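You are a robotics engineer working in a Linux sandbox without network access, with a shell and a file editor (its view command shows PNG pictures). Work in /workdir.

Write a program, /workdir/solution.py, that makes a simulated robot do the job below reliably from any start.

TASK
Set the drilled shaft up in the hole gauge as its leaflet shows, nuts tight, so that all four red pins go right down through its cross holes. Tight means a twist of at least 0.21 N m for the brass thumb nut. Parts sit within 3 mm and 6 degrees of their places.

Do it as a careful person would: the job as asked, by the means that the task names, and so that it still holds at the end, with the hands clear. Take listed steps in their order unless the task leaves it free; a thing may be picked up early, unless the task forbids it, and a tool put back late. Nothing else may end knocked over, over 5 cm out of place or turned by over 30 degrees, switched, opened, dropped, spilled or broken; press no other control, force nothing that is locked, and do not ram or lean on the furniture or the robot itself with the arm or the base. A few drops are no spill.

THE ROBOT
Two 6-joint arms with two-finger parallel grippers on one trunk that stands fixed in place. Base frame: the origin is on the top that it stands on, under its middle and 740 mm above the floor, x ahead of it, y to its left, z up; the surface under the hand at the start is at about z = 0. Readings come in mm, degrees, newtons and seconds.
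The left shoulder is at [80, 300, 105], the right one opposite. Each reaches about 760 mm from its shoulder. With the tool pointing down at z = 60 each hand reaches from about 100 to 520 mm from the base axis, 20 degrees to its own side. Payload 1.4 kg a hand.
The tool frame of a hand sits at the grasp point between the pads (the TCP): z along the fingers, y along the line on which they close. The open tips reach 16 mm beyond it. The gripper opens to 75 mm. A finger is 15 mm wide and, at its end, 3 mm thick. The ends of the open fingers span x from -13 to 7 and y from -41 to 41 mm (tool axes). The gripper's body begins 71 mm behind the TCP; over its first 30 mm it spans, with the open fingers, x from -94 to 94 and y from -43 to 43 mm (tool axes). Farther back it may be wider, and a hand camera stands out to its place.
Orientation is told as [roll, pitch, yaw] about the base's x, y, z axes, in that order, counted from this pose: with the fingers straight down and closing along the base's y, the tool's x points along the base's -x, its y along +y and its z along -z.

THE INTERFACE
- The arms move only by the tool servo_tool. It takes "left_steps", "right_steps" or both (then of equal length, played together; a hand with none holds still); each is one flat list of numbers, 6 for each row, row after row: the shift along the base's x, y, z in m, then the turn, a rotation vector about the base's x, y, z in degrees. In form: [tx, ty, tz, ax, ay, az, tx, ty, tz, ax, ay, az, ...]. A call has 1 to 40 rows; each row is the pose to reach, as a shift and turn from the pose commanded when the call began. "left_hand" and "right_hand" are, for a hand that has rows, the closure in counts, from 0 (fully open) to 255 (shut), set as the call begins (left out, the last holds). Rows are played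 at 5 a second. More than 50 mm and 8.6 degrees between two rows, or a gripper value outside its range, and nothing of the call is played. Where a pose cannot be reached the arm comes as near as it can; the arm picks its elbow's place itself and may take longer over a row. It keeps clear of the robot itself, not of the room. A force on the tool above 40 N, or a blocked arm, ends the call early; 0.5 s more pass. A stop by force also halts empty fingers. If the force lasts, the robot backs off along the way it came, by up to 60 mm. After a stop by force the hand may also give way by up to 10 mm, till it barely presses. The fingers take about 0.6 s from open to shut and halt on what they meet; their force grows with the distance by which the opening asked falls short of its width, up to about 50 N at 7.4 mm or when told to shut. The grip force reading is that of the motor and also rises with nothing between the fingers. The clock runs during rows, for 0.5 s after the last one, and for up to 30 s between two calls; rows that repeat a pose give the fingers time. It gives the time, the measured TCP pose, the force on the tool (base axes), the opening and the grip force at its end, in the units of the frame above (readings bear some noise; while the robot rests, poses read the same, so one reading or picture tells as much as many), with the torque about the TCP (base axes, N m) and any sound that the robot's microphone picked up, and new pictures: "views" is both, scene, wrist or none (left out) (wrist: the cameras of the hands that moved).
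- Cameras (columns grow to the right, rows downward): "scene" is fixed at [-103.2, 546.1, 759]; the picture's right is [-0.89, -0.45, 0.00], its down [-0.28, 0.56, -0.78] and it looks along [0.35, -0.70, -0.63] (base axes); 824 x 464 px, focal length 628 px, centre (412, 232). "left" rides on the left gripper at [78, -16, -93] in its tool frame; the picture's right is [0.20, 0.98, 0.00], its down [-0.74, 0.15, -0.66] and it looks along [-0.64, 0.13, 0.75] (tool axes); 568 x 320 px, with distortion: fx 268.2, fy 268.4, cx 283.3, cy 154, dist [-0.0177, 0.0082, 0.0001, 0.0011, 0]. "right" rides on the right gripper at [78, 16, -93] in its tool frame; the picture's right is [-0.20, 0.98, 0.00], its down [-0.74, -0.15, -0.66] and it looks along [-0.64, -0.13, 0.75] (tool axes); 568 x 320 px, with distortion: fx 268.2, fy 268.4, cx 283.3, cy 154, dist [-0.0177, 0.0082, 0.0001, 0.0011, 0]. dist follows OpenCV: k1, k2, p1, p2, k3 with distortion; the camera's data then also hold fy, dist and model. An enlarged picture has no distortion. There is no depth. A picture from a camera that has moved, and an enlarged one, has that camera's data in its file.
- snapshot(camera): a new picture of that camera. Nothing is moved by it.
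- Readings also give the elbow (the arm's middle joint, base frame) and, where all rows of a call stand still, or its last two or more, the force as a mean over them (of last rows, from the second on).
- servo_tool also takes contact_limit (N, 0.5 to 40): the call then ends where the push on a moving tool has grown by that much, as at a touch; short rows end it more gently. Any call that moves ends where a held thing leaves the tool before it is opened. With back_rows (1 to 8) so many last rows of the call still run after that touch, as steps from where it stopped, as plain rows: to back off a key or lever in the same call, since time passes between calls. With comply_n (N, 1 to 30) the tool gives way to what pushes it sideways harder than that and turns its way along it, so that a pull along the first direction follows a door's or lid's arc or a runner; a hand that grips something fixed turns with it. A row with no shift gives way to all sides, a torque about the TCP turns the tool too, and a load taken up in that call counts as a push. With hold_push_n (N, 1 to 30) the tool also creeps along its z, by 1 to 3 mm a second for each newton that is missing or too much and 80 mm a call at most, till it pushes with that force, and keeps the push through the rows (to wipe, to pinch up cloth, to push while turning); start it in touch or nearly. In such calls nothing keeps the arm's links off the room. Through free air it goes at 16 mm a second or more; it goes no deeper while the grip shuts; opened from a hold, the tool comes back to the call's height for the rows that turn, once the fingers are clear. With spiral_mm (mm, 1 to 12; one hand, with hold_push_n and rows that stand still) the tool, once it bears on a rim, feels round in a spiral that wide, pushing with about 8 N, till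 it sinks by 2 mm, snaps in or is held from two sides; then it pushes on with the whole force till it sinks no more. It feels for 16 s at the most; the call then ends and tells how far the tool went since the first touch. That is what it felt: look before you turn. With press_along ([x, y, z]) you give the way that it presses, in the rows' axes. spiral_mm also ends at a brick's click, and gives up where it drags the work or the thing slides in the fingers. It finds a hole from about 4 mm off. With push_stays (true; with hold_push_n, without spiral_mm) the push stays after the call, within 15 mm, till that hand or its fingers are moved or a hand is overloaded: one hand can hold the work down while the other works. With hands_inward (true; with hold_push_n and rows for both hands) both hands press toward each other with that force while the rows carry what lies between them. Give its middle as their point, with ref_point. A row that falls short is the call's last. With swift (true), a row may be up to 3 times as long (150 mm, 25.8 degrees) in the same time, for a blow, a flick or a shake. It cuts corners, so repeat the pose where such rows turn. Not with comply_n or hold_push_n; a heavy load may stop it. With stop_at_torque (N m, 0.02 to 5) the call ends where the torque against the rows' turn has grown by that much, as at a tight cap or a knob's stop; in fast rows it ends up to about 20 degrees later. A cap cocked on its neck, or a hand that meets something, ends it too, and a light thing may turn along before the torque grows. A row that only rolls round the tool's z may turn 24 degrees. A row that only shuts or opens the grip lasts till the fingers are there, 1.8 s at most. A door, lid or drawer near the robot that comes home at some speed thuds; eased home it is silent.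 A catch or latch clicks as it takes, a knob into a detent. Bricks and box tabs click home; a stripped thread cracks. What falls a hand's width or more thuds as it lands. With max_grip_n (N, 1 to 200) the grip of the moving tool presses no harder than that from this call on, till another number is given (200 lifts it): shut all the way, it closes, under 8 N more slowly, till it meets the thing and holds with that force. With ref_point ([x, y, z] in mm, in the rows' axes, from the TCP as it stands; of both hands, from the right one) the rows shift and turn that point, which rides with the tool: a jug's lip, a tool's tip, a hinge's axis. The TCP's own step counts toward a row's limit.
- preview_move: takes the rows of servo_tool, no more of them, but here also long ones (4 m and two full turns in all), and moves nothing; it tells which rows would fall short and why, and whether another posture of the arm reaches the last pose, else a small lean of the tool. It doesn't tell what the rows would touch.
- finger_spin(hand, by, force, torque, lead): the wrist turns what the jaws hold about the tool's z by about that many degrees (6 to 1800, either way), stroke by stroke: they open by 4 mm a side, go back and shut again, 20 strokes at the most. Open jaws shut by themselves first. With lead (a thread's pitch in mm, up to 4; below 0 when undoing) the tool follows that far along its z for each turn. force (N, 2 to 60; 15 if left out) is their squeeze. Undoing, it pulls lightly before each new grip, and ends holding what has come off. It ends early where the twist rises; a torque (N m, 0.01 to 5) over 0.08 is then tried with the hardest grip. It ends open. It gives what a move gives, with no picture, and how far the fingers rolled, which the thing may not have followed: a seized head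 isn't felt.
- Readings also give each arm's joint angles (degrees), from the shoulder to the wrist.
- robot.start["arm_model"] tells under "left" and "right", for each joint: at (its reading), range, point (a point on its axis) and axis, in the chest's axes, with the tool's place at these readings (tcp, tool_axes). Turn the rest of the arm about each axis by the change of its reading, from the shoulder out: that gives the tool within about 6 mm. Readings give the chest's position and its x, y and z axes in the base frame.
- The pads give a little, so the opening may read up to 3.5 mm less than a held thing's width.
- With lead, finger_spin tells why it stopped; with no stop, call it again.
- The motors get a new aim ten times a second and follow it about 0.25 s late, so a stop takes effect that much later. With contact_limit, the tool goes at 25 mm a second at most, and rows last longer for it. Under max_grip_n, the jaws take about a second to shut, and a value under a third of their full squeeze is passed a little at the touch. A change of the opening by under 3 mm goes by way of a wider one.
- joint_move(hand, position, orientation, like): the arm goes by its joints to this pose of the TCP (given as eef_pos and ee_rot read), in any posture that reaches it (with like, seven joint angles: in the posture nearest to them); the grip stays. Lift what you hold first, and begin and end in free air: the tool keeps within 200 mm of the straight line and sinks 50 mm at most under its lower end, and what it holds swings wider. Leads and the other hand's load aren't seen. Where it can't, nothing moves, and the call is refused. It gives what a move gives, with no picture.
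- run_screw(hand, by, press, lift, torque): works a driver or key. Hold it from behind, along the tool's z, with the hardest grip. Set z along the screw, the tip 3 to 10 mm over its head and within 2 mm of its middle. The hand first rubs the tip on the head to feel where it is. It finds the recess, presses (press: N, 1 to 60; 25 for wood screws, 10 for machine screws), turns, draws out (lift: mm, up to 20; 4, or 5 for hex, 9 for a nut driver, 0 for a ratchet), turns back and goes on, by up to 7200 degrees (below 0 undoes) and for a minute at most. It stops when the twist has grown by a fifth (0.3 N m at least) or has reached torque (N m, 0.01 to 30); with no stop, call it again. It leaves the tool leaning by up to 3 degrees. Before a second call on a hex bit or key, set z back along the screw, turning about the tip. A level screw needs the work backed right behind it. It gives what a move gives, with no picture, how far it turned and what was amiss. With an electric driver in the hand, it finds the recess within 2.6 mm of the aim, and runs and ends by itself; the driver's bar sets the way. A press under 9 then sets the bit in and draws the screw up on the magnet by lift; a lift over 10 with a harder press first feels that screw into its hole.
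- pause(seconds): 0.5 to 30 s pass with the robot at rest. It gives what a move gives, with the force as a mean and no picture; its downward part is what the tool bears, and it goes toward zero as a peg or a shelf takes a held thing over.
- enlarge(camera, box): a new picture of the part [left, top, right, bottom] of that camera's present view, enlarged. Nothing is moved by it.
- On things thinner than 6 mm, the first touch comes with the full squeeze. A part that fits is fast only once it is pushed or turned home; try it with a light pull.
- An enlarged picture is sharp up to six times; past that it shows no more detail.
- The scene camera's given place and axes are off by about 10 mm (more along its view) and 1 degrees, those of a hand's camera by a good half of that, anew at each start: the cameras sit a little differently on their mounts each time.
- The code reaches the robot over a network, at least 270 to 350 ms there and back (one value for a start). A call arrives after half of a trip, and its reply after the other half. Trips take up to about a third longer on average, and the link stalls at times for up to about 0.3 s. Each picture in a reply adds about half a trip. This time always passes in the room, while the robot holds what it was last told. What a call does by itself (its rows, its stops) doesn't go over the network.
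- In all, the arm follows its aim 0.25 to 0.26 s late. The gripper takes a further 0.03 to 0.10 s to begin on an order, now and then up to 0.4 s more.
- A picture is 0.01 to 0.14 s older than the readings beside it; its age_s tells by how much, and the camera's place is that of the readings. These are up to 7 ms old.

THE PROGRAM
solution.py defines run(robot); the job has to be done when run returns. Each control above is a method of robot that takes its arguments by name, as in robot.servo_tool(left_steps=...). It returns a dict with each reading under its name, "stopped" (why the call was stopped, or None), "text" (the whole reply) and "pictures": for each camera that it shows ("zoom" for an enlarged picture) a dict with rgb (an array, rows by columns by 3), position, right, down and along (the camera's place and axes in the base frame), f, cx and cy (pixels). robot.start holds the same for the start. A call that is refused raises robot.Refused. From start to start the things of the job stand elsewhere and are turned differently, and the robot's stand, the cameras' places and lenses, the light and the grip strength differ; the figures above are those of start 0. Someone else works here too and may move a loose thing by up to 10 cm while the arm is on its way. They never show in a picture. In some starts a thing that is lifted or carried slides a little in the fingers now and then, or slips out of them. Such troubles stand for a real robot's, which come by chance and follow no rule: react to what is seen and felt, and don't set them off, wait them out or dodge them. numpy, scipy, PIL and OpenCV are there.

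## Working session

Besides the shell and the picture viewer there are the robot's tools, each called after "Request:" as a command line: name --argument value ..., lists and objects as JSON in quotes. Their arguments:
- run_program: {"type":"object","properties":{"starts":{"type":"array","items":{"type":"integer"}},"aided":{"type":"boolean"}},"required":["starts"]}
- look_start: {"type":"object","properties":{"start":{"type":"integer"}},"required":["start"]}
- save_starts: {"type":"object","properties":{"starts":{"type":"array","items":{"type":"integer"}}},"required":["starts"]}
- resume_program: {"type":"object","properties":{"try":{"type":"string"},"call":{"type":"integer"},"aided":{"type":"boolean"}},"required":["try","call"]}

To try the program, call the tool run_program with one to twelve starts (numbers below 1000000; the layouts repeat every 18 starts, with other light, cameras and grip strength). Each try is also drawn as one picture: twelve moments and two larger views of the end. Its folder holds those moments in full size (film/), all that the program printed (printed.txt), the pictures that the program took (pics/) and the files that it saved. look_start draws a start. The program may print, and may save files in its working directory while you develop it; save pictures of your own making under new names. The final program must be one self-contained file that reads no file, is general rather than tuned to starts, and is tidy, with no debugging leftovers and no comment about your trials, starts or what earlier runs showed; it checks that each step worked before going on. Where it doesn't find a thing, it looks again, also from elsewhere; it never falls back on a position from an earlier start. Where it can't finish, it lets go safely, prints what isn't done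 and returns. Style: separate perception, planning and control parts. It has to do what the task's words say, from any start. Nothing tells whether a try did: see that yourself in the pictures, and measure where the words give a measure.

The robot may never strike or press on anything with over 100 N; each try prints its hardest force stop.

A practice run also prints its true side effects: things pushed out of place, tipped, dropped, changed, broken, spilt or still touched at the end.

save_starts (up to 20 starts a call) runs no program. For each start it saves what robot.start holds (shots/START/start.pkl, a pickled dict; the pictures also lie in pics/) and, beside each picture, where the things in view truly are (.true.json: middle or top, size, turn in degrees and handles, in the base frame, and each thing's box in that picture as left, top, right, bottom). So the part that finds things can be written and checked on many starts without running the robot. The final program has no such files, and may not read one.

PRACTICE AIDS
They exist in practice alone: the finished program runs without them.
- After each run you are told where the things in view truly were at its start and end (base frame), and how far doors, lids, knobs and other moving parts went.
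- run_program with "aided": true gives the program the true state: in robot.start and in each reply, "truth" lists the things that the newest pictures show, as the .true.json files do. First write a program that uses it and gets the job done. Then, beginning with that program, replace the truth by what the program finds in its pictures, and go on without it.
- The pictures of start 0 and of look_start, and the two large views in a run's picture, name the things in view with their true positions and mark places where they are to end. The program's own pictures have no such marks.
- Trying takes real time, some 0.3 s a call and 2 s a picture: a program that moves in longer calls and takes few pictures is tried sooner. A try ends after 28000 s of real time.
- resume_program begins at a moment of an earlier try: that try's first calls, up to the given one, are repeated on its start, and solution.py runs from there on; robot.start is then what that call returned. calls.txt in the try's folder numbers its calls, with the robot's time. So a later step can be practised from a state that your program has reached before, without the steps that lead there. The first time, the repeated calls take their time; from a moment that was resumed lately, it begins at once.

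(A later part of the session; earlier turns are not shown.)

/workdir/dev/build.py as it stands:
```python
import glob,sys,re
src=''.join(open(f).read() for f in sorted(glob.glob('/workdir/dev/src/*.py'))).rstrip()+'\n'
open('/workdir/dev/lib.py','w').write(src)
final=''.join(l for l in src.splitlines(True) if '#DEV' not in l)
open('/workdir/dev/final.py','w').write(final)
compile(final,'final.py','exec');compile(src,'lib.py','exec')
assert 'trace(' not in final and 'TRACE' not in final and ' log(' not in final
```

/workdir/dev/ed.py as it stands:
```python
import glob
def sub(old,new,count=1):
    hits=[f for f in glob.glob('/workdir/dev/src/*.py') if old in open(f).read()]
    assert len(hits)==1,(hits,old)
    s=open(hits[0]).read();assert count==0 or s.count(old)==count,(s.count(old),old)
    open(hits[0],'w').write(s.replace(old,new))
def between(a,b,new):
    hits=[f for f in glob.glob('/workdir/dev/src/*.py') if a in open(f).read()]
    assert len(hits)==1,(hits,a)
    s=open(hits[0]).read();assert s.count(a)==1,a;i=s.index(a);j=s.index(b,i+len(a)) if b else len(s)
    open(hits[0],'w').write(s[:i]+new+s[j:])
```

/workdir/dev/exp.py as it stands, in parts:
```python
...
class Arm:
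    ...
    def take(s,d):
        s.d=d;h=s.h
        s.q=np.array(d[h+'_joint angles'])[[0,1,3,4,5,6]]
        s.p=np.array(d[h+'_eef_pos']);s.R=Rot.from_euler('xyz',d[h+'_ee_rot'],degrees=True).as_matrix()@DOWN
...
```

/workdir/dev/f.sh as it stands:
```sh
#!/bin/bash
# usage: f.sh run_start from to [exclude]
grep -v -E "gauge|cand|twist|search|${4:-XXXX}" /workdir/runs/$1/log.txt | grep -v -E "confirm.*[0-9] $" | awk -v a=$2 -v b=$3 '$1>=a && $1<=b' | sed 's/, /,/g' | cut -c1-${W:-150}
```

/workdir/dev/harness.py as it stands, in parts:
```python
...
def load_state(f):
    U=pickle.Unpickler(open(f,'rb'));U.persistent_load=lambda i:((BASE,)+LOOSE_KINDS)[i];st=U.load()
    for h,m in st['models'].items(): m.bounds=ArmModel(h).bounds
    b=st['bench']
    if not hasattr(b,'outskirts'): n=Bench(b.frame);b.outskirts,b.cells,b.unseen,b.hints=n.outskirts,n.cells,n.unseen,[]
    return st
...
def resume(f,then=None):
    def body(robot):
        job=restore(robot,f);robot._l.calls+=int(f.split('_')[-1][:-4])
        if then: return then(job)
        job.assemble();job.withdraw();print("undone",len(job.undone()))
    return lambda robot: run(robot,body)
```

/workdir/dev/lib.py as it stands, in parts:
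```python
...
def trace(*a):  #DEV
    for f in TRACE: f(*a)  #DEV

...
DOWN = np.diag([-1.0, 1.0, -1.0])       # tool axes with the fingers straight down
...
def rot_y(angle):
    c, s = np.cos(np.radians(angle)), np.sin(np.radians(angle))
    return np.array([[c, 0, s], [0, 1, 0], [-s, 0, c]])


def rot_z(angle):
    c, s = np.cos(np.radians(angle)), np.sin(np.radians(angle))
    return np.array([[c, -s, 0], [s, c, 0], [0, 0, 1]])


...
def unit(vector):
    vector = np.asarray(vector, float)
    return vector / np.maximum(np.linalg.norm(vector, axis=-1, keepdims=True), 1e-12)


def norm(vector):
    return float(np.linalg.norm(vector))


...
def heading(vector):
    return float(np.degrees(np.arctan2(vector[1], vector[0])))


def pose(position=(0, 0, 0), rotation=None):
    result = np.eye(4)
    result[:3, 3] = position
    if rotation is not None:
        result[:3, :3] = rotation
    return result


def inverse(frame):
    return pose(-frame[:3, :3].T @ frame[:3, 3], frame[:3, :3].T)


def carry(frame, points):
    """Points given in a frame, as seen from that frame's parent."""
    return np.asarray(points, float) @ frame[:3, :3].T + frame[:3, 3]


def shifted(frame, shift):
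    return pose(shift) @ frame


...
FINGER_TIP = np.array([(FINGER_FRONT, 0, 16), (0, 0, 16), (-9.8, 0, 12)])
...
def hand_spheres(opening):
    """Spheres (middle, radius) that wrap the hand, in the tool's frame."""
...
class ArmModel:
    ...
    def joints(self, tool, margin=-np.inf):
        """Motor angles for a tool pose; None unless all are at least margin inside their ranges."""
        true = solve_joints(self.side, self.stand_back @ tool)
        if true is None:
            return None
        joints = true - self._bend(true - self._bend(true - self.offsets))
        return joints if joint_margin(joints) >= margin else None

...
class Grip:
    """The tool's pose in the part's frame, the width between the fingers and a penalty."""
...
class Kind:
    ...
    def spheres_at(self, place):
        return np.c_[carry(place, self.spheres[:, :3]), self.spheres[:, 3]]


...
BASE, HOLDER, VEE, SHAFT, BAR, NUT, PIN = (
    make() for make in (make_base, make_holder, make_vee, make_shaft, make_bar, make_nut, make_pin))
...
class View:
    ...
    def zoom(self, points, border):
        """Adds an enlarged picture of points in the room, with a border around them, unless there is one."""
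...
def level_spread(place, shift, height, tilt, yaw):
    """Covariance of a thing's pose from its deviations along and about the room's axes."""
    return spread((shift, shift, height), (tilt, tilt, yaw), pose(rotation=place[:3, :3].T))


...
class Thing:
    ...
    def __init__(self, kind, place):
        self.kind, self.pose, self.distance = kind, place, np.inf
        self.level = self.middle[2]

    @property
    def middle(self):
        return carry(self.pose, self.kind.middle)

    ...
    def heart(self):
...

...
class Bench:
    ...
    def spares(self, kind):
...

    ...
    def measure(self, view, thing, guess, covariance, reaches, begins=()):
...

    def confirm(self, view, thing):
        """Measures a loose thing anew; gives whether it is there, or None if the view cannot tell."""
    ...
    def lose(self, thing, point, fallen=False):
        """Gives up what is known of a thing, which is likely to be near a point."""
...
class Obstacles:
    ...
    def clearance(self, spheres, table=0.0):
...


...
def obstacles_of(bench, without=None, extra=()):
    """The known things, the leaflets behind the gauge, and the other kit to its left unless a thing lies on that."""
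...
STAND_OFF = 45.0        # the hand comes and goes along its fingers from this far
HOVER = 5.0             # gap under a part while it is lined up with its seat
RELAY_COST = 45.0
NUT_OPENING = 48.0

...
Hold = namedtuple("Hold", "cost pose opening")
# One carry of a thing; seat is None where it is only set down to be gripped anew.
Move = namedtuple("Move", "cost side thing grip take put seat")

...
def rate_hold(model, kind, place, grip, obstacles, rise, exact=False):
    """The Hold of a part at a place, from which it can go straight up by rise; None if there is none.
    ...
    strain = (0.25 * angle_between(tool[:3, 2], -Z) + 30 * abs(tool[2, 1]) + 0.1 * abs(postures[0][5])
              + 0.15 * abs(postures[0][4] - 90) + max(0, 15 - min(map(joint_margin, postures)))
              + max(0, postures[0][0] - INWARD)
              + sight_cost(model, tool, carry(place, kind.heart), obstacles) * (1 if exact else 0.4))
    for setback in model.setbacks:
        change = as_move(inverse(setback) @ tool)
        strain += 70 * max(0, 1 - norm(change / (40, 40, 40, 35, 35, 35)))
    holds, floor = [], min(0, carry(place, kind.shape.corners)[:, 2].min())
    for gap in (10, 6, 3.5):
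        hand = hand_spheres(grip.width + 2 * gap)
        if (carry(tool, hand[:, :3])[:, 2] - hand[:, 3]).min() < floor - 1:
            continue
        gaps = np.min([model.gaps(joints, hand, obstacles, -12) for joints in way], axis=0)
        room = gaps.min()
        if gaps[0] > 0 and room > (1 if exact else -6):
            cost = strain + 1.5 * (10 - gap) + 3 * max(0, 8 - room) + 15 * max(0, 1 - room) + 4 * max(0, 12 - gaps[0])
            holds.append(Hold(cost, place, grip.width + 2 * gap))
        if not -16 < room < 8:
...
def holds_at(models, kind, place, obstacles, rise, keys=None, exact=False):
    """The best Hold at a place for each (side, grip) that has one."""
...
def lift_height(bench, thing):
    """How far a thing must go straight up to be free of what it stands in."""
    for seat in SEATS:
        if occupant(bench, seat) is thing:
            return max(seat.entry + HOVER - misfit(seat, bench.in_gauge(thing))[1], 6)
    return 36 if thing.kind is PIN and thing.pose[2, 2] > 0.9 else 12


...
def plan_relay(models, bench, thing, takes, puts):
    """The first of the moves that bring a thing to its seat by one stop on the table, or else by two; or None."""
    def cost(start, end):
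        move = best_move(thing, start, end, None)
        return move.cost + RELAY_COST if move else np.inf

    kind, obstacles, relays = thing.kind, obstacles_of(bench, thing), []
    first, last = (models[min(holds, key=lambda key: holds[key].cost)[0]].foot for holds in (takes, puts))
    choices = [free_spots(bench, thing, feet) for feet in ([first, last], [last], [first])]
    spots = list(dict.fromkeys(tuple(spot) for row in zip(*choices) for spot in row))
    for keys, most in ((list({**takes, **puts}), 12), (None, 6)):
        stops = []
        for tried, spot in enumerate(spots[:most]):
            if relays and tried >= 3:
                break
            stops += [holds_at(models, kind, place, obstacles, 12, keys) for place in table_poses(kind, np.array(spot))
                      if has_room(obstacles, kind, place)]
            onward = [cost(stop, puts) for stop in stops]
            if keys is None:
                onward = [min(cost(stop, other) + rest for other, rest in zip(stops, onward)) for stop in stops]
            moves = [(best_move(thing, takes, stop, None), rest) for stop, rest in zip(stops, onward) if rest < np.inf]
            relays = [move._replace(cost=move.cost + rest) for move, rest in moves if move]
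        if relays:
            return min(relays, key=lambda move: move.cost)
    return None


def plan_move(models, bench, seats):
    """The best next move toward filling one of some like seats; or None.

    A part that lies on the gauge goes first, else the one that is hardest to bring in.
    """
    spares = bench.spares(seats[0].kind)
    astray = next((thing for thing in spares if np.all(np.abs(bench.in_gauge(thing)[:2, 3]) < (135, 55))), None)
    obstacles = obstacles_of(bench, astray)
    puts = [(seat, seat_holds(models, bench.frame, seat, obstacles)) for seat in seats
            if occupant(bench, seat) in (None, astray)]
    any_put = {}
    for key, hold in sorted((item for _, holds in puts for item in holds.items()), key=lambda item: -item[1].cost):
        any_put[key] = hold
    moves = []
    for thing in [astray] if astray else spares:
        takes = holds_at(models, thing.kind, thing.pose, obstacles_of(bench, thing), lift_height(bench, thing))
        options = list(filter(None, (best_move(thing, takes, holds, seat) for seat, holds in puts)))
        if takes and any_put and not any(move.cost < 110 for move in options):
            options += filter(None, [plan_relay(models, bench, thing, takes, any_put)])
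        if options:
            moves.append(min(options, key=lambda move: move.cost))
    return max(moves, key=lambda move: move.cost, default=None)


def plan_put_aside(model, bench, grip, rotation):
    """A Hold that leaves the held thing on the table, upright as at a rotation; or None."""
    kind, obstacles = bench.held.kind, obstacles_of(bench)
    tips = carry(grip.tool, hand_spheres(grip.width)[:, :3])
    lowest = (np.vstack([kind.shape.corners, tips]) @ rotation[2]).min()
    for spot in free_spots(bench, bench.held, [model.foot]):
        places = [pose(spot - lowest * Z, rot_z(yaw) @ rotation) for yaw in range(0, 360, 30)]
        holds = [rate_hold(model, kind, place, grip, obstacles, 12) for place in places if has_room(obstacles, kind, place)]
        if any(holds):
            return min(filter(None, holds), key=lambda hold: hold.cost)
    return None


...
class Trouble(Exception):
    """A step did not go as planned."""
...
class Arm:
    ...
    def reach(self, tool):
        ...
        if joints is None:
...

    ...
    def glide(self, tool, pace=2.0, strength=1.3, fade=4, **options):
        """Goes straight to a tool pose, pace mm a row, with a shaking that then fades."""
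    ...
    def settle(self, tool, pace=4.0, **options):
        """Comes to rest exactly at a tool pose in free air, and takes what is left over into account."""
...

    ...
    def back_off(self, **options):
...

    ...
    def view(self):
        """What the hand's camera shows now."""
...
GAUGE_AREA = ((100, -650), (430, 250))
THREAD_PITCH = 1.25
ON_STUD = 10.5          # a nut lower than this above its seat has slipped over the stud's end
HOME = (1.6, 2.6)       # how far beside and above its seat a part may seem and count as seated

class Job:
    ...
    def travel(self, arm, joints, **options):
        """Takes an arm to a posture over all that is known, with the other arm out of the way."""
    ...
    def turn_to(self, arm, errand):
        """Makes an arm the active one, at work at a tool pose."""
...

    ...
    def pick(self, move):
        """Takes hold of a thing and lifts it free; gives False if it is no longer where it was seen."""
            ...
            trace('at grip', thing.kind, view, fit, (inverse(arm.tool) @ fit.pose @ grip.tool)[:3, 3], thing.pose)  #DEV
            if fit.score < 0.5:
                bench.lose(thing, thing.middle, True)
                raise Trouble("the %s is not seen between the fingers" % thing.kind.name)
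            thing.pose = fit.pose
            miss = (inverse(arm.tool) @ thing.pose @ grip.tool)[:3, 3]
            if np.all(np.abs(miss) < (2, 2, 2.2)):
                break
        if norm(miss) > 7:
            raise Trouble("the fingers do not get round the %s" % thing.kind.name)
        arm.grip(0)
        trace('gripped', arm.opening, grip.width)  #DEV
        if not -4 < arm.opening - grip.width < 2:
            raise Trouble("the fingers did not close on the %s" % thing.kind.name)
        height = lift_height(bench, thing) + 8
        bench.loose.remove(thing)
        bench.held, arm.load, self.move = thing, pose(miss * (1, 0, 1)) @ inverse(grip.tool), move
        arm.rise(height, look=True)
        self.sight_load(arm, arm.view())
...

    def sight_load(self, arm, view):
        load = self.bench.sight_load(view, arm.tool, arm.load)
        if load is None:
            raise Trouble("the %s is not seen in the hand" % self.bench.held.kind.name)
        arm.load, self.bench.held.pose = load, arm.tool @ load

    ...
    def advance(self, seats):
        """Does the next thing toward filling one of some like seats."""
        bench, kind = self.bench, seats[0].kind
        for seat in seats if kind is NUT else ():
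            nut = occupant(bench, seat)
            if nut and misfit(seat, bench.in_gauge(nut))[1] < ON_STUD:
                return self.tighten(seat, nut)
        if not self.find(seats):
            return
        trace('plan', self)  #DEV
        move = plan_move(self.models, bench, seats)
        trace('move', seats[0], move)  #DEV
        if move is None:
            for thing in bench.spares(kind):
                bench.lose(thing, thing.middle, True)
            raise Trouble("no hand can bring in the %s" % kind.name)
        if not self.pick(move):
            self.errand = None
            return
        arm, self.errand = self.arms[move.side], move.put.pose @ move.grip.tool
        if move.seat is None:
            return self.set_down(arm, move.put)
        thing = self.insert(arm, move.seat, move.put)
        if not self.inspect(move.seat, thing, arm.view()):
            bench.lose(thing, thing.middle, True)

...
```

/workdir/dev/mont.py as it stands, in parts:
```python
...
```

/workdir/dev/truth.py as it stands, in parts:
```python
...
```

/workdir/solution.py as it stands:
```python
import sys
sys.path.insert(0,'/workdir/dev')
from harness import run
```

```bash
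cd /workdir/dev; W=130 ./f.sh 030_start56 1660 1700; W=130 ./f.sh 030_start58 1819 1856
```

```text
1660 MOVE call 601 real 1371 pin 1 left c316 from [308.  95.   8.] tilt 15>0 open 21>34 w14 relay [155.  32.   7.]
1684     confirm pin s0.90 v0.96 [304.5,96.0,8.2] 174.3 #337
1692     at grip pin s0.97 v1.00  [2.3,2.5,39.1] #338
1695     at grip pin s0.97 v1.00  [1.8,2.5,39.3] #339
1698     at grip pin s0.97 v1.00  [1.8,2.4,39.4] #340
1698 TROUBLE the fingers do not get round the pin
1819 MOVE call 684 real 1476 pin 3 right c302 from [330.  92.   8.] tilt -18>-10 open 21>34 w14 relay [ 360. -265.    7.]
1842     confirm pin s0.95 v1.00 [328.4,92.8,5.6] 188.4 #389
1850     at grip pin s0.98 v1.00  [4.8,1.2,12.9] #390
1853     at grip pin s0.97 v0.92  [4.4,2.2,8.7] #391
1856     at grip pin s0.97 v0.90  [4.6,2.7,6.7] #392
1856 TROUBLE the fingers do not get round the pin
```

```bash
cd /workdir/runs; python3 /workdir/dev/mont.py a 1 1.0 030_start56/ov/337.jpg 030_start56/ov/338.jpg 030_start58/ov/389.jpg 030_start58/ov/392.jpg
```

```text
(no output)
```

View /workdir/pics/a.png

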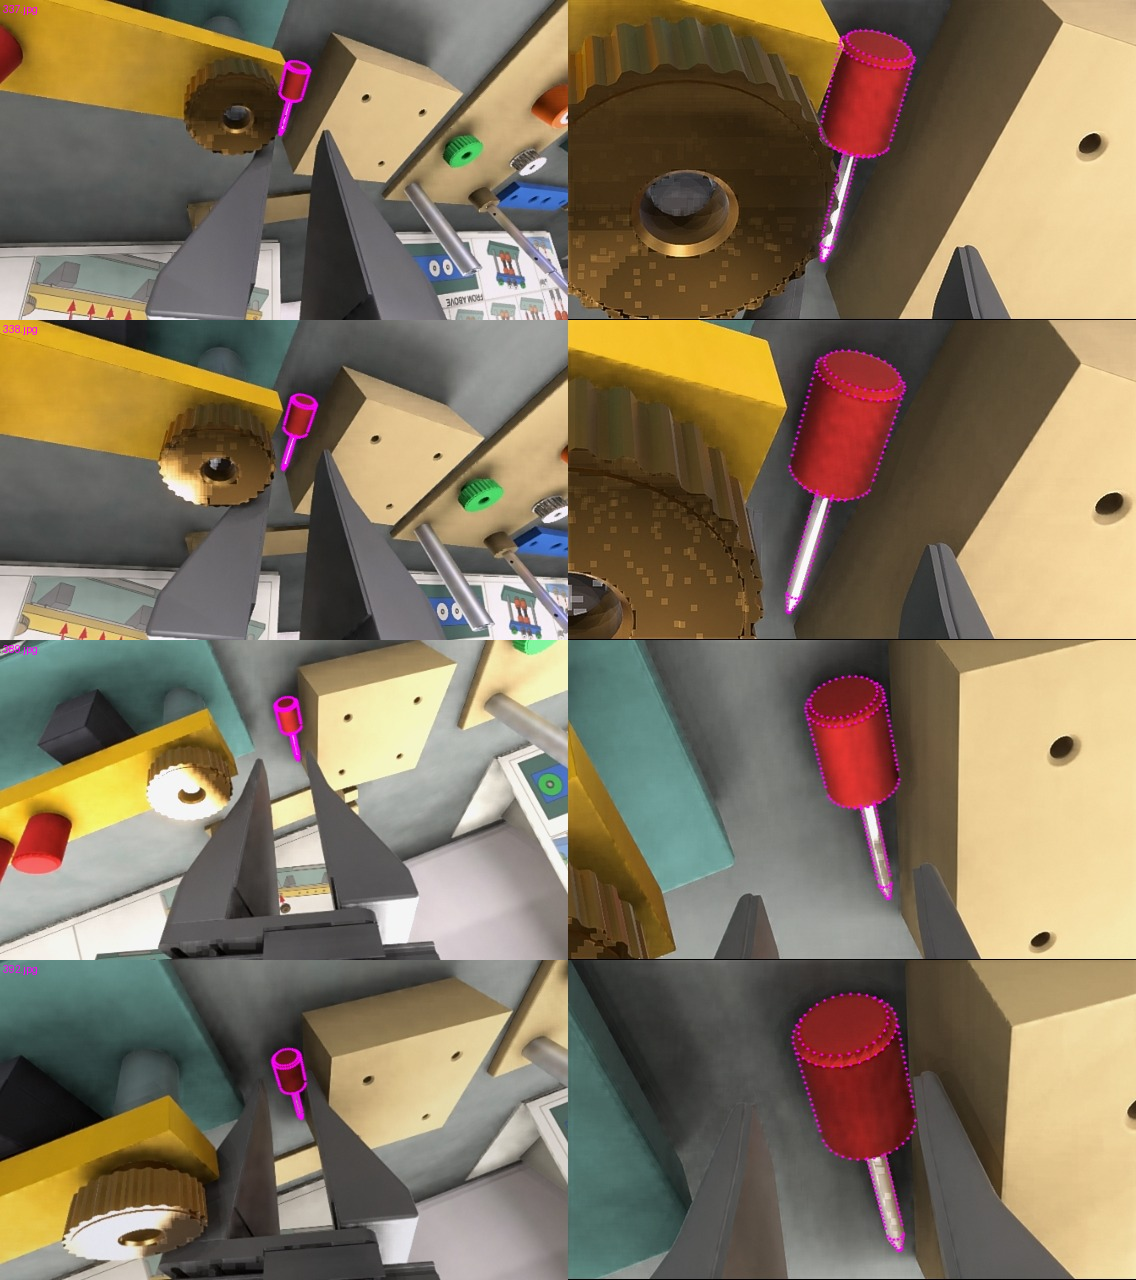

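```bash
cd /workdir/dev; python3 truth.py | cut -c1-330 | head -40; for r in 020_* ; do :; done; cd ../runs; grep -E "MOVE.* pin " 02[0-9]_*/log.txt | awk '{c=$10; sub(/c/,"",c); if (c+0>190) print}' | cut -c1-170 | head -30
```

```text
0 nut 296,-565,8 y57 | nut 350,-641,8 y47 | pin 225,-142,7 y175 t90 | pin 276,-177,30 y96 | pin 372,-155,7 y88 t90 | pin 372,-124,7 y-177 t90 | shaft 424,-240,21 y-82 | bar 404,-483,6 y-99 | hole base 287,-360,39 y-90 | vee 157,-589,15 y-4 | vee 190,-242,15 y-93
1 nut 182,-400,8 y-101 | nut 286,-317,8 y-164 | pin 168,79,7 y-93 t90 | pin 173,30,7 y37 t90 | pin 336,107,30 y95 | pin 339,63,30 y95 | shaft 421,4,21 y-111 | bar 411,-346,6 y-107 | vee 161,-71,15 y151 | vee 245,-375,15 y54
2 nut 345,-281,8 y72 | nut 372,-189,8 y44 | pin 205,108,7 y117 t90 | pin 345,204,7 y113 t90 | shaft 433,120,21 y-74 | bar 444,-255,6 y96 | pin holder 311,140,18 y-90 | vee 167,57,15 y70 | vee 193,-267,15 y148
3 nut 233,-336,8 y22 | nut 291,-263,8 y-119 | pin 134,98,7 y-144 t90 | pin 169,188,7 y109 t90 | pin 322,125,30 y-90 t4 | pin 351,185,30 y77 | shaft 417,65,21 y-88 | bar 430,-260,6 y-89 | pin holder 324,169,18 y-103 | vee 158,1,15 y166 | vee 416,-62,15 y-116
4 nut 284,-318,8 y-166 | nut 348,-259,8 y134 | pin 117,136,7 y-96 t90 | pin 319,120,30 y81 | pin 363,114,30 y81 | pin 369,157,30 y81 | shaft 427,65,21 y-90 | bar 427,-190,6 y-90 | vee 239,-249,15 y-15 | vee 372,-48,15 y106
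5 nut 294,-242,8 y-18 | nut 333,-119,8 y-18 | pin 98,176,7 y-25 t90 | pin 239,168,30 y90 | pin 300,145,7 y-45 t90 | pin 316,233,7 y163 t90 | shaft 384,157,21 y-102 | bar 401,-139,6 y-89 | pin holder 261,190,18 y-90 | vee 150,-221,15 y-21 | vee 298,-381,15 y49
6 nut 357,-231,8 y162 | nut 368,-131,8 y124 | pin 127,123,7 y-32 t90 | pin 289,118,30 y90 | pin 333,162,30 y90 | pin 341,88,7 y-78 t90 | shaft 415,55,21 y-88 | bar 420,-175,6 y-90 | pin holder 311,140,18 y-90 | vee 242,-255,15 y-19 | vee 397,-338,15 y-69
7 nut 236,-337,8 y77 | nut 300,-261,8 y61 | pin 178,126,30 y159 | pin 183,211,30 y90 t5 | pin 237,181,30 y82 | pin 351,143,7 y31 t90 | shaft 439,120,21 y-85 | bar 427,-182,6 y102 | vee 149,-5,15 y3 | vee 342,-423,15 y-33
8 nut 333,-655,8 y-130 | nut 357,-594,8 y170 | pin 136,-129,7 y179 t90 | pin 363,-150,30 y83 | pin 379,-205,7 y-21 t90 | shaft 431,-205,21 y-91 t1 | bar 428,-544,6 y-83 | hole base 287,-360,39 y-90 | pin holder 338,-169,18 y-97 | vee 70,-491,15 y-106 | vee 192,-320,15 y53
9 nut 245,-389,8 y60 | nut 361,-262,8 y161 | pin 151,128,7 y80 t90 | pin 204,101,30 y89 | pin 248,100,30 y89 | pin 249,144,30 y89 | shaft 399,41,21 y-69 | bar 428,-210,6 y-90 | vee 160,-16,15 y128 | vee 279,-271,15 y31
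10 nut 268,-202,8 y-88 | nut 342,-257,8 y89 | pin 117,87,7 y-150 t90 | pin 280,191,30 y86 | pin 324,188,30 y86 | pin 361,234,7 y-172 t90 | shaft 415,121,21 y-85 | bar 422,-131,6 y-96 | pin holder 304,211,18 y-94 | vee 185,-234,15 y62 | vee 279,-306,15 y-49
11 nut 240,-221,8 y164 | nut 310,-228,8 y129 | pin 259,137,30 y63 | pin 279,176,30 y63 | pin 318,156,30 y63 | pin 383,51,7 y51 t90 | shaft 450,94,21 y-89 | bar 434,-146,6 y80 | vee 159,-168,15 y-79 | vee 193,-325,15 y65
12 nut 335,-170,8 y-95 | nut 350,-234,8 y46 | pin 161,227,7 y-25 t90 | pin 307,194,30 y90 | pin 352,238,30 y90 | pin 359,156,7 y-87 t90 | shaft 427,120,21 y-91 | bar 421,-112,6 y-88 | pin holder 330,216,18 y-90 | vee 181,-184,15 y-9 | vee 189,-52,15 y-35
13 nut 254,-249,8 y-116 | nut 325,-288,8 y12 | pin 224,113,7 y-86 t90 | pin 316,144,30 y96 | pin 355,192,30 y96 | pin 359,148,30 y96 | shaft 432,100,21 y-95 | bar 424,-193,6 y-93 | vee 95,-25,15 y60 | vee 157,-149,15 y-89
14 nut 337,-345,8 y13 | nut 368,-256,8 y-61 | pin 154,176,7 y-142 t90 | pin 317,134,30 y97 | pin 356,183,30 y97 | pin 360,118,30 y-61 t2 | shaft 427,65,21 y-90 | bar 426,-209,6 y-92 | vee 223,-275,15 y-134 | vee 288,-250,15 y134
15 nut 327,-279,8 y-68 | nut 436,-150,8 y85 | pin 191,206,7 y-87 t90 | pin 318,108,30 y90 | pin 362,108,30 y90 | pin 362,152,30 y90 | shaft 428,50,21 y-88 | bar 446,-302,6 y96 | vee 176,-199,15 y68 | vee 271,-298,15 y-167
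16 nut 319,-424,8 y101 | nut 336,-487,8 y-2 | pin 103,-169,7 y-123 t90 | pin 149,-4,7 y162 t90 | pin 378,-78,7 y158 t90 | shaft 427,-135,21 y-90 | bar 414,-389,6 y-94 | hole base 286,-260,39 y-90 | vee 126,-492,15 y1 | vee 261,-485,15 y-51
17 nut 187,-204,8 y44 | nut 356,-253,8 y88 | pin 174,84,7 y55 t90 | pin 178,150,7 y-144 t90 | pin 364,208,29 y-156 t7 | shaft 410,111,21 y-91 | bar 407,-158,6 y87 | pin holder 326,173,18 y-79 | vee 177,35,15 y-80 | vee 212,-288,15 y24
020_start38/log.txt:1209 MOVE call 463 real 834 pin 1 right c291 from [307.  95.   9.] tilt 15>0 open 21>34 w14 relay [ 335. -259.    7.]
020_start38/log.txt:1285 MOVE call 483 real 892 pin 1 left c243 from [343. 213.   8.] tilt -21>-15 open 21>34 w14 relay [150.  26.   7.]
020_start42/log.txt:1334 MOVE call 501 real 919 pin 3 left c250 from [318.  86.   7.] tilt -17>70 open 21>34 w14 short 4
021_start38/log.txt:1074 MOVE call 410 real 264 pin 1 right c292 from [307.  95.   9.] tilt 15>0 open 21>34 w14 relay [155. -25.   7.]
021_start38/log.txt:1149 MOVE call 430 real 316 pin 1 left c240 from [343. 213.   8.] tilt -21>-15 open 21>34 w14 relay [100. 101.   7.]
022_start41/log.txt:1232 MOVE call 471 real 821 pin 1 left c283 from [296. 141.   7.] tilt -21>-15 open 21>34 w14 relay [125.  45.   7.]
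022_start41/log.txt:1298 MOVE call 486 real 872 pin 1 left c248 from [316. 238.   8.] tilt -30>-30 open 34>34 w14 relay [350.  20.   7.]
027_start44/log.txt:1342 MOVE call 492 real 987 pin 4 right c329 from [ 383. -204.    9.] tilt 15>0 open 21>34 w14 relay [ 140. -569.    7.]
```

```bash
cd /workdir/dev; rm -f drops.txt; ls ../runs/030_start59/state_* | sort -t_ -k3 -n | head -3; cat > e5.py <<'E'
from harness import *
import harness
def exp(job):
    b=job.bench
    def drag(thing,width,top,press,shift):
        kind=thing.kind
        best=None
        for side,model in job.models.items():
            for yaw in ((0,180) if kind is not NUT else range(0,360,30)):
                ax=thing.pose[:3,2] if kind is PIN else thing.pose[:3,0]
                R=rot_z(heading(ax)+yaw)@DOWN
                c=thing.heart.copy();c[2]=top
                tool=pose(c-R@np.array([2,0,16.]),R)
                j=model.joints(tool,5)
                if j is not None and model.joints(shifted(tool,30*Z),3) is not None:
                    cost=abs(j[5])+abs(j[0])
                    if best is None or cost<best[0]: best=(cost,side,tool)
        if best is None: return trace('noreach',kind.name)
        _,side,tool=best;arm=job.arms[side]
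        job.turn_to(arm,tool);job.travel(arm,arm.reach(tool@pose(-45*Z)),opening=30,look=True)
        p0=thing.pose;v=arm.view();v.zoom(thing.corners,10);b.confirm(v,thing);tool=shifted(tool,carry(thing.pose,kind.heart)-carry(p0,kind.heart));p0=thing.pose
        arm.settle(tool@pose(-10*Z),6,opening=width)
        arm.glide(shifted(tool,-press*Z),2);trace('pressed',kind.name,press,arm.tool[:3,3]-tool[:3,3],arm.reply[side+'_ft_force'],arm.opening)
        s=tool[:3,:3]@np.array(shift,float)
        arm.glide(shifted(tool,s-press*Z),2.5);trace('dragged',s,arm.tool[:3,3]-tool[:3,3],arm.reply[side+'_ft_force'])
        arm.glide(arm.tool,2,1.2,2);arm.back_off(opening=30,look=True)
        v=arm.view();v.zoom(thing.corners,30)
        cov=level_spread(p0,15,1.5,2,10)
        fit=b.measure(v,thing,shifted(p0,s/2),cov,(6,3,1.5,.7),[shifted(p0,s*k) for k in np.linspace(0,1.2,7)])
        trace('at grip',kind,v,fit,carry(fit.pose,kind.heart)-carry(p0,kind.heart),p0);thing.pose=fit.pose
    pins=[t for t in b.spares(PIN) if t.pose[2,2]<.5]
    pin=min(pins,key=lambda t:t.middle[0])
    try:
        drag(b.spares(BAR)[0],14,12,4,(0,15,0));drag(b.spares(BAR)[0],14,12,9,(0,-20,0))
        drag(pin,7,13,4,(0,20,0));drag(pin,7,13,4,(20,0,0))
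        drag(b.spares(NUT)[0],16,16,5,(0,15,0))
        drag(b.spares(VEE)[0],4,21,5,(15,0,0))
    except Trouble as t: trace('TROUBLE',str(t))
f=sorted(glob.glob('/workdir/runs/030_start59/state_*.pkl'),key=lambda f:int(f.split('_')[-1][:-4]))[0]
run=harness.resume(f,exp)
E
printf "import sys\nsys.path.insert(0,'/workdir/dev')\nfrom e5 import run\n" > ../solution.py; cd ..; python3 -c "import solution"
```

```text
../runs/030_start59/state_69.pkl
../runs/030_start59/state_84.pkl
../runs/030_start59/state_107.pkl
```

Request:
resume_program --try "030_start59" --call 69

```text
start 59: the program ran to its end; ended at 279 s after 27 calls; force stops 0; side effects: none; picture: runs/031_start59/film.png
truly, at the start (base frame, mm): vee block middle [150.0, -221.0, 15.0], turned -21.0 degrees; drilled shaft middle [384.0, 157.0, 21.0], turned -102.0 degrees; gauge bar middle [401.0, -139.0, 6.0], turned -89.0 degrees; check pin middle [98.0, 176.0, 7.0], turned -25.0 degrees; check pin middle [316.0, 233.0, 7.0], turned 163.0 degrees; check pin middle [239.0, 168.0, 30.0], turned 90.0 degrees; check pin middle [300.0, 145.0, 7.0], turned -45.0 degrees; brass thumb nut middle [333.0, -119.0, 8.0], turned -18.0 degrees; brass thumb nut middle [294.0, -242.0, 8.0], turned -18.0 degrees; long pillar middle [332.0, 306.0, 52.0], turned 90.0 degrees; roller shaft middle [332.0, 418.0, 75.0], turned 90.0 degrees; thumb nut middle [272.0, 306.0, 16.0], turned 90.0 degrees; single shaft rest middle [384.0, 157.0, 12.0], turned -102.0 degrees; pin holder middle [261.0, 190.0, 18.0], turned -90.0 degrees; kitting board middle [242.0, 362.0, 17.0], turned -90.0 degrees; feed roller middle [212.0, 362.0, 19.0], turned 90.0 degrees
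truly, at the end (base frame, mm): vee block middle [150.0, -221.0, 15.0], turned -21.0 degrees; vee block middle [298.0, -381.0, 15.0], turned 49.0 degrees; drilled shaft middle [384.0, 157.0, 21.0], turned -102.0 degrees; gauge bar middle [404.0, -139.0, 6.0], turned -89.0 degrees; check pin middle [91.0, 180.0, 7.0], turned -25.0 degrees; check pin middle [316.0, 233.0, 7.0], turned 163.0 degrees; check pin middle [239.0, 168.0, 30.0], turned 90.0 degrees; check pin middle [300.0, 145.0, 7.0], turned -45.0 degrees; brass thumb nut middle [333.0, -119.0, 8.0], turned -18.0 degrees; brass thumb nut middle [294.0, -242.0, 8.0], turned -18.0 degrees; bronze bush middle [152.0, 306.0, 17.0], turned 90.0 degrees; pin holder middle [261.0, 190.0, 18.0], turned -90.0 degrees; feed roller middle [152.0, 362.0, 19.0], turned 90.0 degrees; feed roller middle [212.0, 362.0, 19.0], turned 90.0 degrees; thumb nut middle [272.0, 306.0, 16.0], turned 90.0 degrees; hole gauge base middle [236.0, -10.0, 39.0], turned -90.0 degrees
seated 0 clock 279.2
```

```bash
cd /workdir/runs/031_start59; grep -v confirm log.txt | cut -c1-200
```

```text
 215 pressed bar 4 [0.3, -0.4, -0.2] [-1.3, -0.5, 1.1] 14.7
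 218 dragged [-15.0, -0.5, 0.0] [-10.1, -0.2, -0.5] [0.0, -1.3, 0.0]
 223     at grip bar s0.84 v0.60  [0.6, -0.3, 0.5] #2
 234 pressed bar 9 [1.4, -0.7, 0.5] [2.2, 1.5, 5.1] 14.2
 238 dragged [20.0, 0.6, 0.0] [13.1, -0.3, 0.2] [-0.4, 1.2, 4.7]
 243     at grip bar s0.95 v0.49  [2.9, 0.8, 1.0] #4
 266 pressed pin 4 [0.4, -0.4, -0.6] [0.9, 1.6, 3.4] 6.9
 270 dragged [18.1, -8.4, 0.0] [19.2, -8.9, -0.5] [-0.4, -0.6, 1.6]
 274     at grip pin s0.11 v1.00  [-1.9, 1.4, -0.0] #6
 279 short row 5 (row 5: the arm would meet the robot's body; short by 5.0 mm and 1.0 degrees) [88.5, -19.4, 138.4, 60.5, 92.3, -26.8]
 279 TROUBLE the left arm fell short of a pose
 279 END real 43 cpu 2
```

```bash
cd /workdir/dev; python3 - <<'E'
from ed import *
sub('''    for gap in (10, 6, 3.5):
''','''    for gap in (10, 6, 3.5) if grip.width else (0,):
''')
sub('''# One carry of a thing; seat is None where it is only set down to be gripped anew.
''','''# One carry of a thing; seat is None where it is only set down to be gripped anew, or pushed by a grip of no width.
''')
sub('''def plan_move(models, bench, seats):''','''def pushing_grips(thing, way):
    """Poses of the shut hand just behind a thing from which it can be pushed one way; the most central first."""
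    spheres, hand = thing.kind.spheres_at(thing.pose), hand_spheres(0)
    bulky = sorted(spheres[spheres[:, 3] > 4], key=lambda sphere: norm(np.cross(sphere[:3] - thing.heart, way)))
    starts = [sphere[:3] - (sphere[3] + 10) * way + (3 - sphere[3]) * Z for sphere in bulky]
    starts = [start for start in starts if (np.linalg.norm((spheres[:, :3] - start)[:, :2], axis=1) - spheres[:, 3]).min() > 7]
    angles = [(0, 0, roll) for roll in range(0, 360, 30)]
    angles += itertools.product(range(0, 360, 30), (20, 50), range(0, 360, 90))
    for start, (azimuth, tilt, roll) in itertools.product(starts[:2] + starts[2:][-1:], angles):
        rotation = rot_z(azimuth) @ rot_y(tilt) @ rot_z(roll) @ DOWN
        tool = pose(start - rotation @ FINGER_TIP.mean(0), rotation)
        tool[2, 3] = start[2] - (hand[:, :3] @ rotation[2] - hand[:, 3]).min()
        if tilt == 0 or way @ rotation[:, 2] > -0.1:
            yield Grip(inverse(thing.pose) @ tool, 0, 0)


def plan_shove(models, bench, thing):
    """A push that takes a hemmed-in thing to where it is easier to grip; or None."""
    def ease(place):
        return min((hold.cost for hold in holds_at(models, kind, place, obstacles, 12).values()), default=np.inf)

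    def crowding(shift):
        return -obstacles.clearance(kind.spheres_at(shifted(thing.pose, shift)), -99)

    kind, obstacles, pushes = thing.kind, obstacles_of(bench, thing), []
    follows = 0.5 if kind.size > 50 else 1      # a long thing turns, and its middle goes half as far
    for yaw, length in itertools.product(range(0, 360, 15), (35, 70)):
        way = rot_z(yaw) @ X
        shift = follows * (length - 8) * way
        if max(crowding(shift), crowding(shift / 2)) < max(crowding(0 * Z), 0) + 3:
            pushes.append((ease(shifted(thing.pose, shift)) + 0.3 * length, way, length))
    present = ease(thing.pose)
    for cost, way, length in sorted((push for push in pushes if push[0] < present), key=lambda push: push[0]):
        moves = []
        for grip, (side, model) in itertools.product(pushing_grips(thing, way), models.items()):
            holds = []
            for share in (0, 0.5, 1):
                if all(holds):
                    holds.append(rate_hold(model, kind, shifted(thing.pose, share * length * way), grip, obstacles, 12, True))
            if all(holds):
                moves.append(Move(cost + holds[0].cost + holds[2].cost, side, thing, grip, holds[0], holds[2], None))
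        if moves:
            return min(moves, key=lambda move: move.cost)
    return None


def plan_move(models, bench, seats):''')
sub('''        if options:
            moves.append(min(options, key=lambda move: move.cost))
''','''        free = lift_height(bench, thing) == LIFT
        shove = plan_shove(models, bench, thing) if free and (thing.hemmed_in or not options) else None
        if shove or options:
            moves.append(shove or min(options, key=lambda move: move.cost))
''')
sub('''    return 36 if thing.kind is PIN and thing.pose[2, 2] > 0.9 else 12
''','''    return 36 if thing.kind is PIN and thing.pose[2, 2] > 0.9 else LIFT
''')
sub('obstacles, 12,','obstacles, LIFT,',0)
sub('obstacles, 12)','obstacles, LIFT)',0)
sub('''RELAY_COST = 45.0
''','''LIFT = 12.0             # a part that stands free is taken straight up this far
RELAY_COST = 45.0
''')
sub('''        self.level = self.middle[2]

''','''        self.level = self.middle[2]
        self.hemmed_in = False      # whether the fingers have failed to get round it

''')
sub('''        if norm(miss) > 7:
            raise Trouble("the fingers do not get round the %s" % thing.kind.name)
''','''        thing.hemmed_in = True
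        if norm(miss) > 7:
            raise Trouble("the fingers do not get round the %s" % thing.kind.name)
''')
sub('''    def sight_load(self, arm, view):
''','''    def shove(self, move):
        """Pushes a thing along with shut fingers, after which it has to be found anew."""
        arm, thing, bench = self.arms[move.side], move.thing, self.bench
        shift = (move.put.pose - move.take.pose)[:3, 3]
        self.turn_to(arm, thing.pose @ move.grip.tool)
        self.travel(arm, arm.reach(self.errand @ pose(-STAND_OFF * Z)), opening=0, look=True)
        view = arm.view()
        view.zoom(thing.corners, 10)
        there = bench.confirm(view, thing) is not False
        tool = shifted(self.errand, (thing.pose @ move.grip.tool - self.errand)[:3, 3] * (1, 1, 0))
        bench.lose(thing, thing.middle + shift, True)
        if there:
            arm.settle(tool @ pose(-24 * Z), 6)
            arm.glide(tool, 3, 1.6, 6)
            arm.glide(shifted(tool, shift), 3, contact_limit=SHOVE_FORCE)
            arm.back_off()
        arm.model.setbacks.append(self.errand)
        self.errand = None

    def sight_load(self, arm, view):
''')
sub('''        if not self.pick(move):
''','''        if not move.grip.width:
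            return self.shove(move)
        if not self.pick(move):
''')
sub('''THREAD_PITCH = 1.25
''','''THREAD_PITCH = 1.25
SHOVE_FORCE = 18            # N, at which a push gives up
''')
E
python3 build.py; cat > t_a.py <<'E'
from vw import *
import time
for run,call,kind in (('030_start59',210,BAR),('030_start56',613,PIN),('030_start58',701,PIN),('020_start42',501,PIN),('022_start41',471,PIN),('027_start44',492,PIN)):
    st=load_state('/workdir/runs/%s/state_%d.pkl'%(run,call));b=st['bench']
    for m in st['models'].values(): m.setbacks=[]
    def ease(t): return min((h.cost for h in holds_at(st['models'],kind,t.pose,obstacles_of(b,t),12).values()),default=999)
    th=max(b.spares(kind),key=ease);t=time.time();m=plan_shove(st['models'],b,th)
    print(run,th.heart.round(),'axis',th.pose[:3,2 if kind is PIN else 0],'ease %.0f'%ease(th),'t %.0f'%(time.time()-t))
    if m: T=m.take.pose@m.grip.tool;print('   ',m.side,'c%.0f %.0f %.0f'%(m.cost,m.take.cost,m.put.cost),'tip',carry(T,(2,0,16)).round(),'z',T[:3,2],'x',T[:3,0],'shift',(m.put.pose-m.take.pose)[:3,3].round())
E
python3 t_a.py
```

```text
030_start59 [299. -19.  10.] axis [0.02 1.   0.  ] ease 115 t 1
    right c133 50 41 tip [ 277. -140.    4.] z [-0.17  0.3  -0.94] x [-0.47  0.81  0.34] shift [18. 30.  0.]
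030_start56 [296.  93.   6.] axis [-0.99 -0.16 -0.01] ease 163 t 5
    left c177 39 39 tip [271.  93.   2.] z [ 0.  0. -1.] x [-1.  0.  0.] shift [70.  0.  0.]
030_start58 [319.  94.   7.] axis [-1.    0.04  0.01] ease 999 t 6
020_start42 [308.  84.   8.] axis [-0.97 -0.23  0.05] ease 116 t 5
    left c102 38 25 tip [283.  87.   4.] z [-0.  0. -1.] x [-1. -0. -0.] shift [34. -9.  0.]
022_start41 [288. 134.   7.] axis [-0.71 -0.7   0.  ] ease 135 t 7
    left c82 35 16 tip [266. 137.   3.] z [-0. -0. -1.] x [-0.87  0.5  -0.  ] shift [34. -9.  0.]
027_start44 [ 386. -194.    9.] axis [0.35 0.94 0.  ] ease 173 t 4
    right c157 63 50 tip [ 388. -169.    6.] z [-0.34 -0.   -0.94] x [-0.  1.  0.] shift [  0. -70.   0.]
```

```bash
cd /workdir/dev; python3 - <<'E'
from ed import *
between('''def pushing_grips(thing, way):''','''def plan_move(models, bench, seats):''','''def pushers(thing, way):
    """Tool poses with the shut fingertips just behind a thing that is to be pushed one way."""
    spheres, hand, beside = thing.kind.spheres_at(thing.pose), hand_spheres(0), np.cross(Z, way)
    starts = [sphere[:3] - (sphere[3] + 10) * way + (3 - sphere[3]) * Z + share * sphere[3] * beside
              for sphere in spheres if sphere[3] > 4 for share in (0, 0.6, -0.6)]
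    starts = [start for start in starts if (np.linalg.norm((spheres[:, :3] - start)[:, :2], axis=1) - spheres[:, 3]).min() > 7]
    angles = [(0, 0, roll) for roll in range(0, 360, 30)]
    angles += itertools.product(range(0, 360, 30), (20, 50), range(0, 360, 90))
    for start in sorted(starts, key=lambda start: abs((start - thing.heart) @ beside)):
        tools = []
        for azimuth, tilt, roll in angles:
            rotation = rot_z(azimuth) @ rot_y(tilt) @ rot_z(roll) @ DOWN
            tool = pose(start - rotation @ FINGER_TIP.mean(0), rotation)
            tool[2, 3] = start[2] - (hand[:, :3] @ rotation[2] - hand[:, 3]).min()
            tools.append(tool)
        yield start, tools


def plan_push(models, thing, obstacles, shift):
    """The best Move that pushes a thing as near its heart as there is room for; or None."""
    hand, path = hand_spheres(0), np.linspace(0 * Z, shift, 12)
    for start, tools in pushers(thing, unit(shift)):
        if obstacles.clearance(np.c_[start + path + 3 * Z, [3] * len(path)]) < 1:
            continue
        moves = []
        for tool, (side, model) in itertools.product(tools, models.items()):
            grip = Grip(inverse(thing.pose) @ tool, 0, 0)
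            take = rate_hold(model, thing.kind, thing.pose, grip, obstacles, LIFT, True)
            put = take and rate_hold(model, thing.kind, shifted(thing.pose, shift), grip, obstacles, LIFT, True)
            if put and all(obstacles.clearance(np.c_[carry(tool, hand[:, :3]) + step, hand[:, 3]]) > 0 for step in path):
                moves.append(Move(take.cost + put.cost, side, thing, grip, take, put, None))
        if moves:
            return min(moves, key=lambda move: move.cost)
    return None


def plan_shove(models, bench, thing):
    """A push that takes a hemmed-in thing to where it is easier to grip; or None."""
    def awkwardness(shift):
        holds = holds_at(models, kind, shifted(thing.pose, shift), obstacles, LIFT)
        return min((hold.cost for hold in holds.values()), default=np.inf)

    def crowding(shift):
        return -obstacles.clearance(kind.spheres_at(shifted(thing.pose, shift)), -99)

    kind, obstacles, pushes = thing.kind, obstacles_of(bench, thing), []
    follows = 0.5 if kind.size > 50 else 1      # a long thing turns, and its middle goes half as far
    for yaw, length in itertools.product(range(0, 360, 15), (35, 70)):
        way = rot_z(yaw) @ X
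        shift = follows * (length - 8) * way
        if max(crowding(shift), crowding(shift / 2)) < max(crowding(0 * Z), 0) + 3:
            pushes.append((awkwardness(shift) + 0.3 * length, length * way))
    present = awkwardness(0 * Z)
    pushes = sorted((push for push in pushes if push[0] < present), key=lambda push: push[0])
    return next(filter(None, (plan_push(models, thing, obstacles, shift) for _, shift in pushes)), None)


''')
E
python3 build.py; python3 t_a.py
```

```text
030_start59 [299. -19.  10.] axis [0.02 1.   0.  ] ease 115 t 1
    right c54 35 19 tip [ 281. -148.    3.] z [-0.  0. -1.] x [-0.5  -0.87 -0.  ] shift [18. 30.  0.]
030_start56 [296.  93.   6.] axis [-0.99 -0.16 -0.01] ease 163 t 5
    left c78 39 39 tip [271.  93.   2.] z [ 0.  0. -1.] x [-1.  0.  0.] shift [70.  0.  0.]
030_start58 [319.  94.   7.] axis [-1.    0.04  0.01] ease 999 t 6
    right c132 81 51 tip [293.  96.   3.] z [-0.3   0.17 -0.94] x [-0.81  0.47  0.34] shift [34. -9.  0.]
020_start42 [308.  84.   8.] axis [-0.97 -0.23  0.05] ease 116 t 5
    left c63 38 25 tip [283.  87.   4.] z [-0.  0. -1.] x [-1. -0. -0.] shift [34. -9.  0.]
022_start41 [288. 134.   7.] axis [-0.71 -0.7   0.  ] ease 135 t 7
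    right c147 83 64 tip [273. 143.  15.] z [-0.38  0.66 -0.64] x [ 0.32 -0.56 -0.77] shift [ 35. -61.   0.]
027_start44 [ 386. -194.    9.] axis [0.35 0.94 0.  ] ease 173 t 4
    right c142 76 67 tip [ 393. -174.   17.] z [-0.    0.77 -0.64] x [-0.   -0.64 -0.77] shift [-18. -68.   0.]
```

```bash
cd /workdir/dev; python3 - <<'E'
from ed import *
between('''def pushers(thing, way):''','''def plan_push(''','''def push_starts(thing, way):
    """Points just behind a thing from which fingertips can push it one way; those in line with its heart first."""
    spheres, beside = thing.kind.spheres_at(thing.pose), np.cross(Z, way)
    starts = [sphere[:3] - (sphere[3] + 10) * way + (3 - sphere[3]) * Z + share * sphere[3] * beside
              for sphere in spheres if sphere[3] > 4 for share in (0, 0.6, -0.6)]
    clear = [start for start in starts if (np.linalg.norm((spheres[:, :3] - start)[:, :2], axis=1) - spheres[:, 3]).min() > 7]
    return sorted(clear, key=lambda start: abs((start - thing.heart) @ beside))


def touching(point):
    """Tool poses, upright and tilted, with the shut fingertips down at a point."""
    angles = [(0, 0, roll) for roll in range(0, 360, 30)]
    for azimuth, tilt, roll in angles + list(itertools.product(range(0, 360, 30), (20, 50), range(0, 360, 90))):
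        rotation = rot_z(azimuth) @ rot_y(tilt) @ rot_z(roll) @ DOWN
        tips = FINGER_TIP @ rotation.T
        yield pose(point - np.r_[tips[:, :2].mean(0), tips[:, 2].min() - 3 * abs(rotation[2, 1])], rotation)


''')
sub('''    for start, tools in pushers(thing, unit(shift)):
''','''    for start in push_starts(thing, unit(shift)):
''')
sub("itertools.product(tools, models.items())","itertools.product(touching(start), models.items())")
E
python3 build.py; python3 t_a.py
```

```text
030_start59 [299. -19.  10.] axis [0.02 1.   0.  ] ease 115 t 1
    right c54 35 19 tip [ 281. -148.    3.] z [-0.  0. -1.] x [-0.5  -0.87 -0.  ] shift [18. 30.  0.]
030_start56 [296.  93.   6.] axis [-0.99 -0.16 -0.01] ease 163 t 5
    left c78 39 39 tip [271.  93.   2.] z [ 0.  0. -1.] x [-1.  0.  0.] shift [70.  0.  0.]
030_start58 [319.  94.   7.] axis [-1.    0.04  0.01] ease 999 t 6
    right c132 81 51 tip [293.  96.   3.] z [-0.3   0.17 -0.94] x [-0.81  0.47  0.34] shift [34. -9.  0.]
020_start42 [308.  84.   8.] axis [-0.97 -0.23  0.05] ease 116 t 5
    left c63 38 25 tip [283.  87.   4.] z [-0.  0. -1.] x [-1. -0. -0.] shift [34. -9.  0.]
022_start41 [288. 134.   7.] axis [-0.71 -0.7   0.  ] ease 135 t 7
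    left c59 39 20 tip [266. 139.   3.] z [-0. -0. -1.] x [-1.  0. -0.] shift [34. -9.  0.]
027_start44 [ 386. -194.    9.] axis [0.35 0.94 0.  ] ease 173 t 4
    right c72 41 31 tip [ 397. -171.    6.] z [-0.    0.34 -0.94] x [-0.    0.94  0.34] shift [-18. -68.   0.]
```

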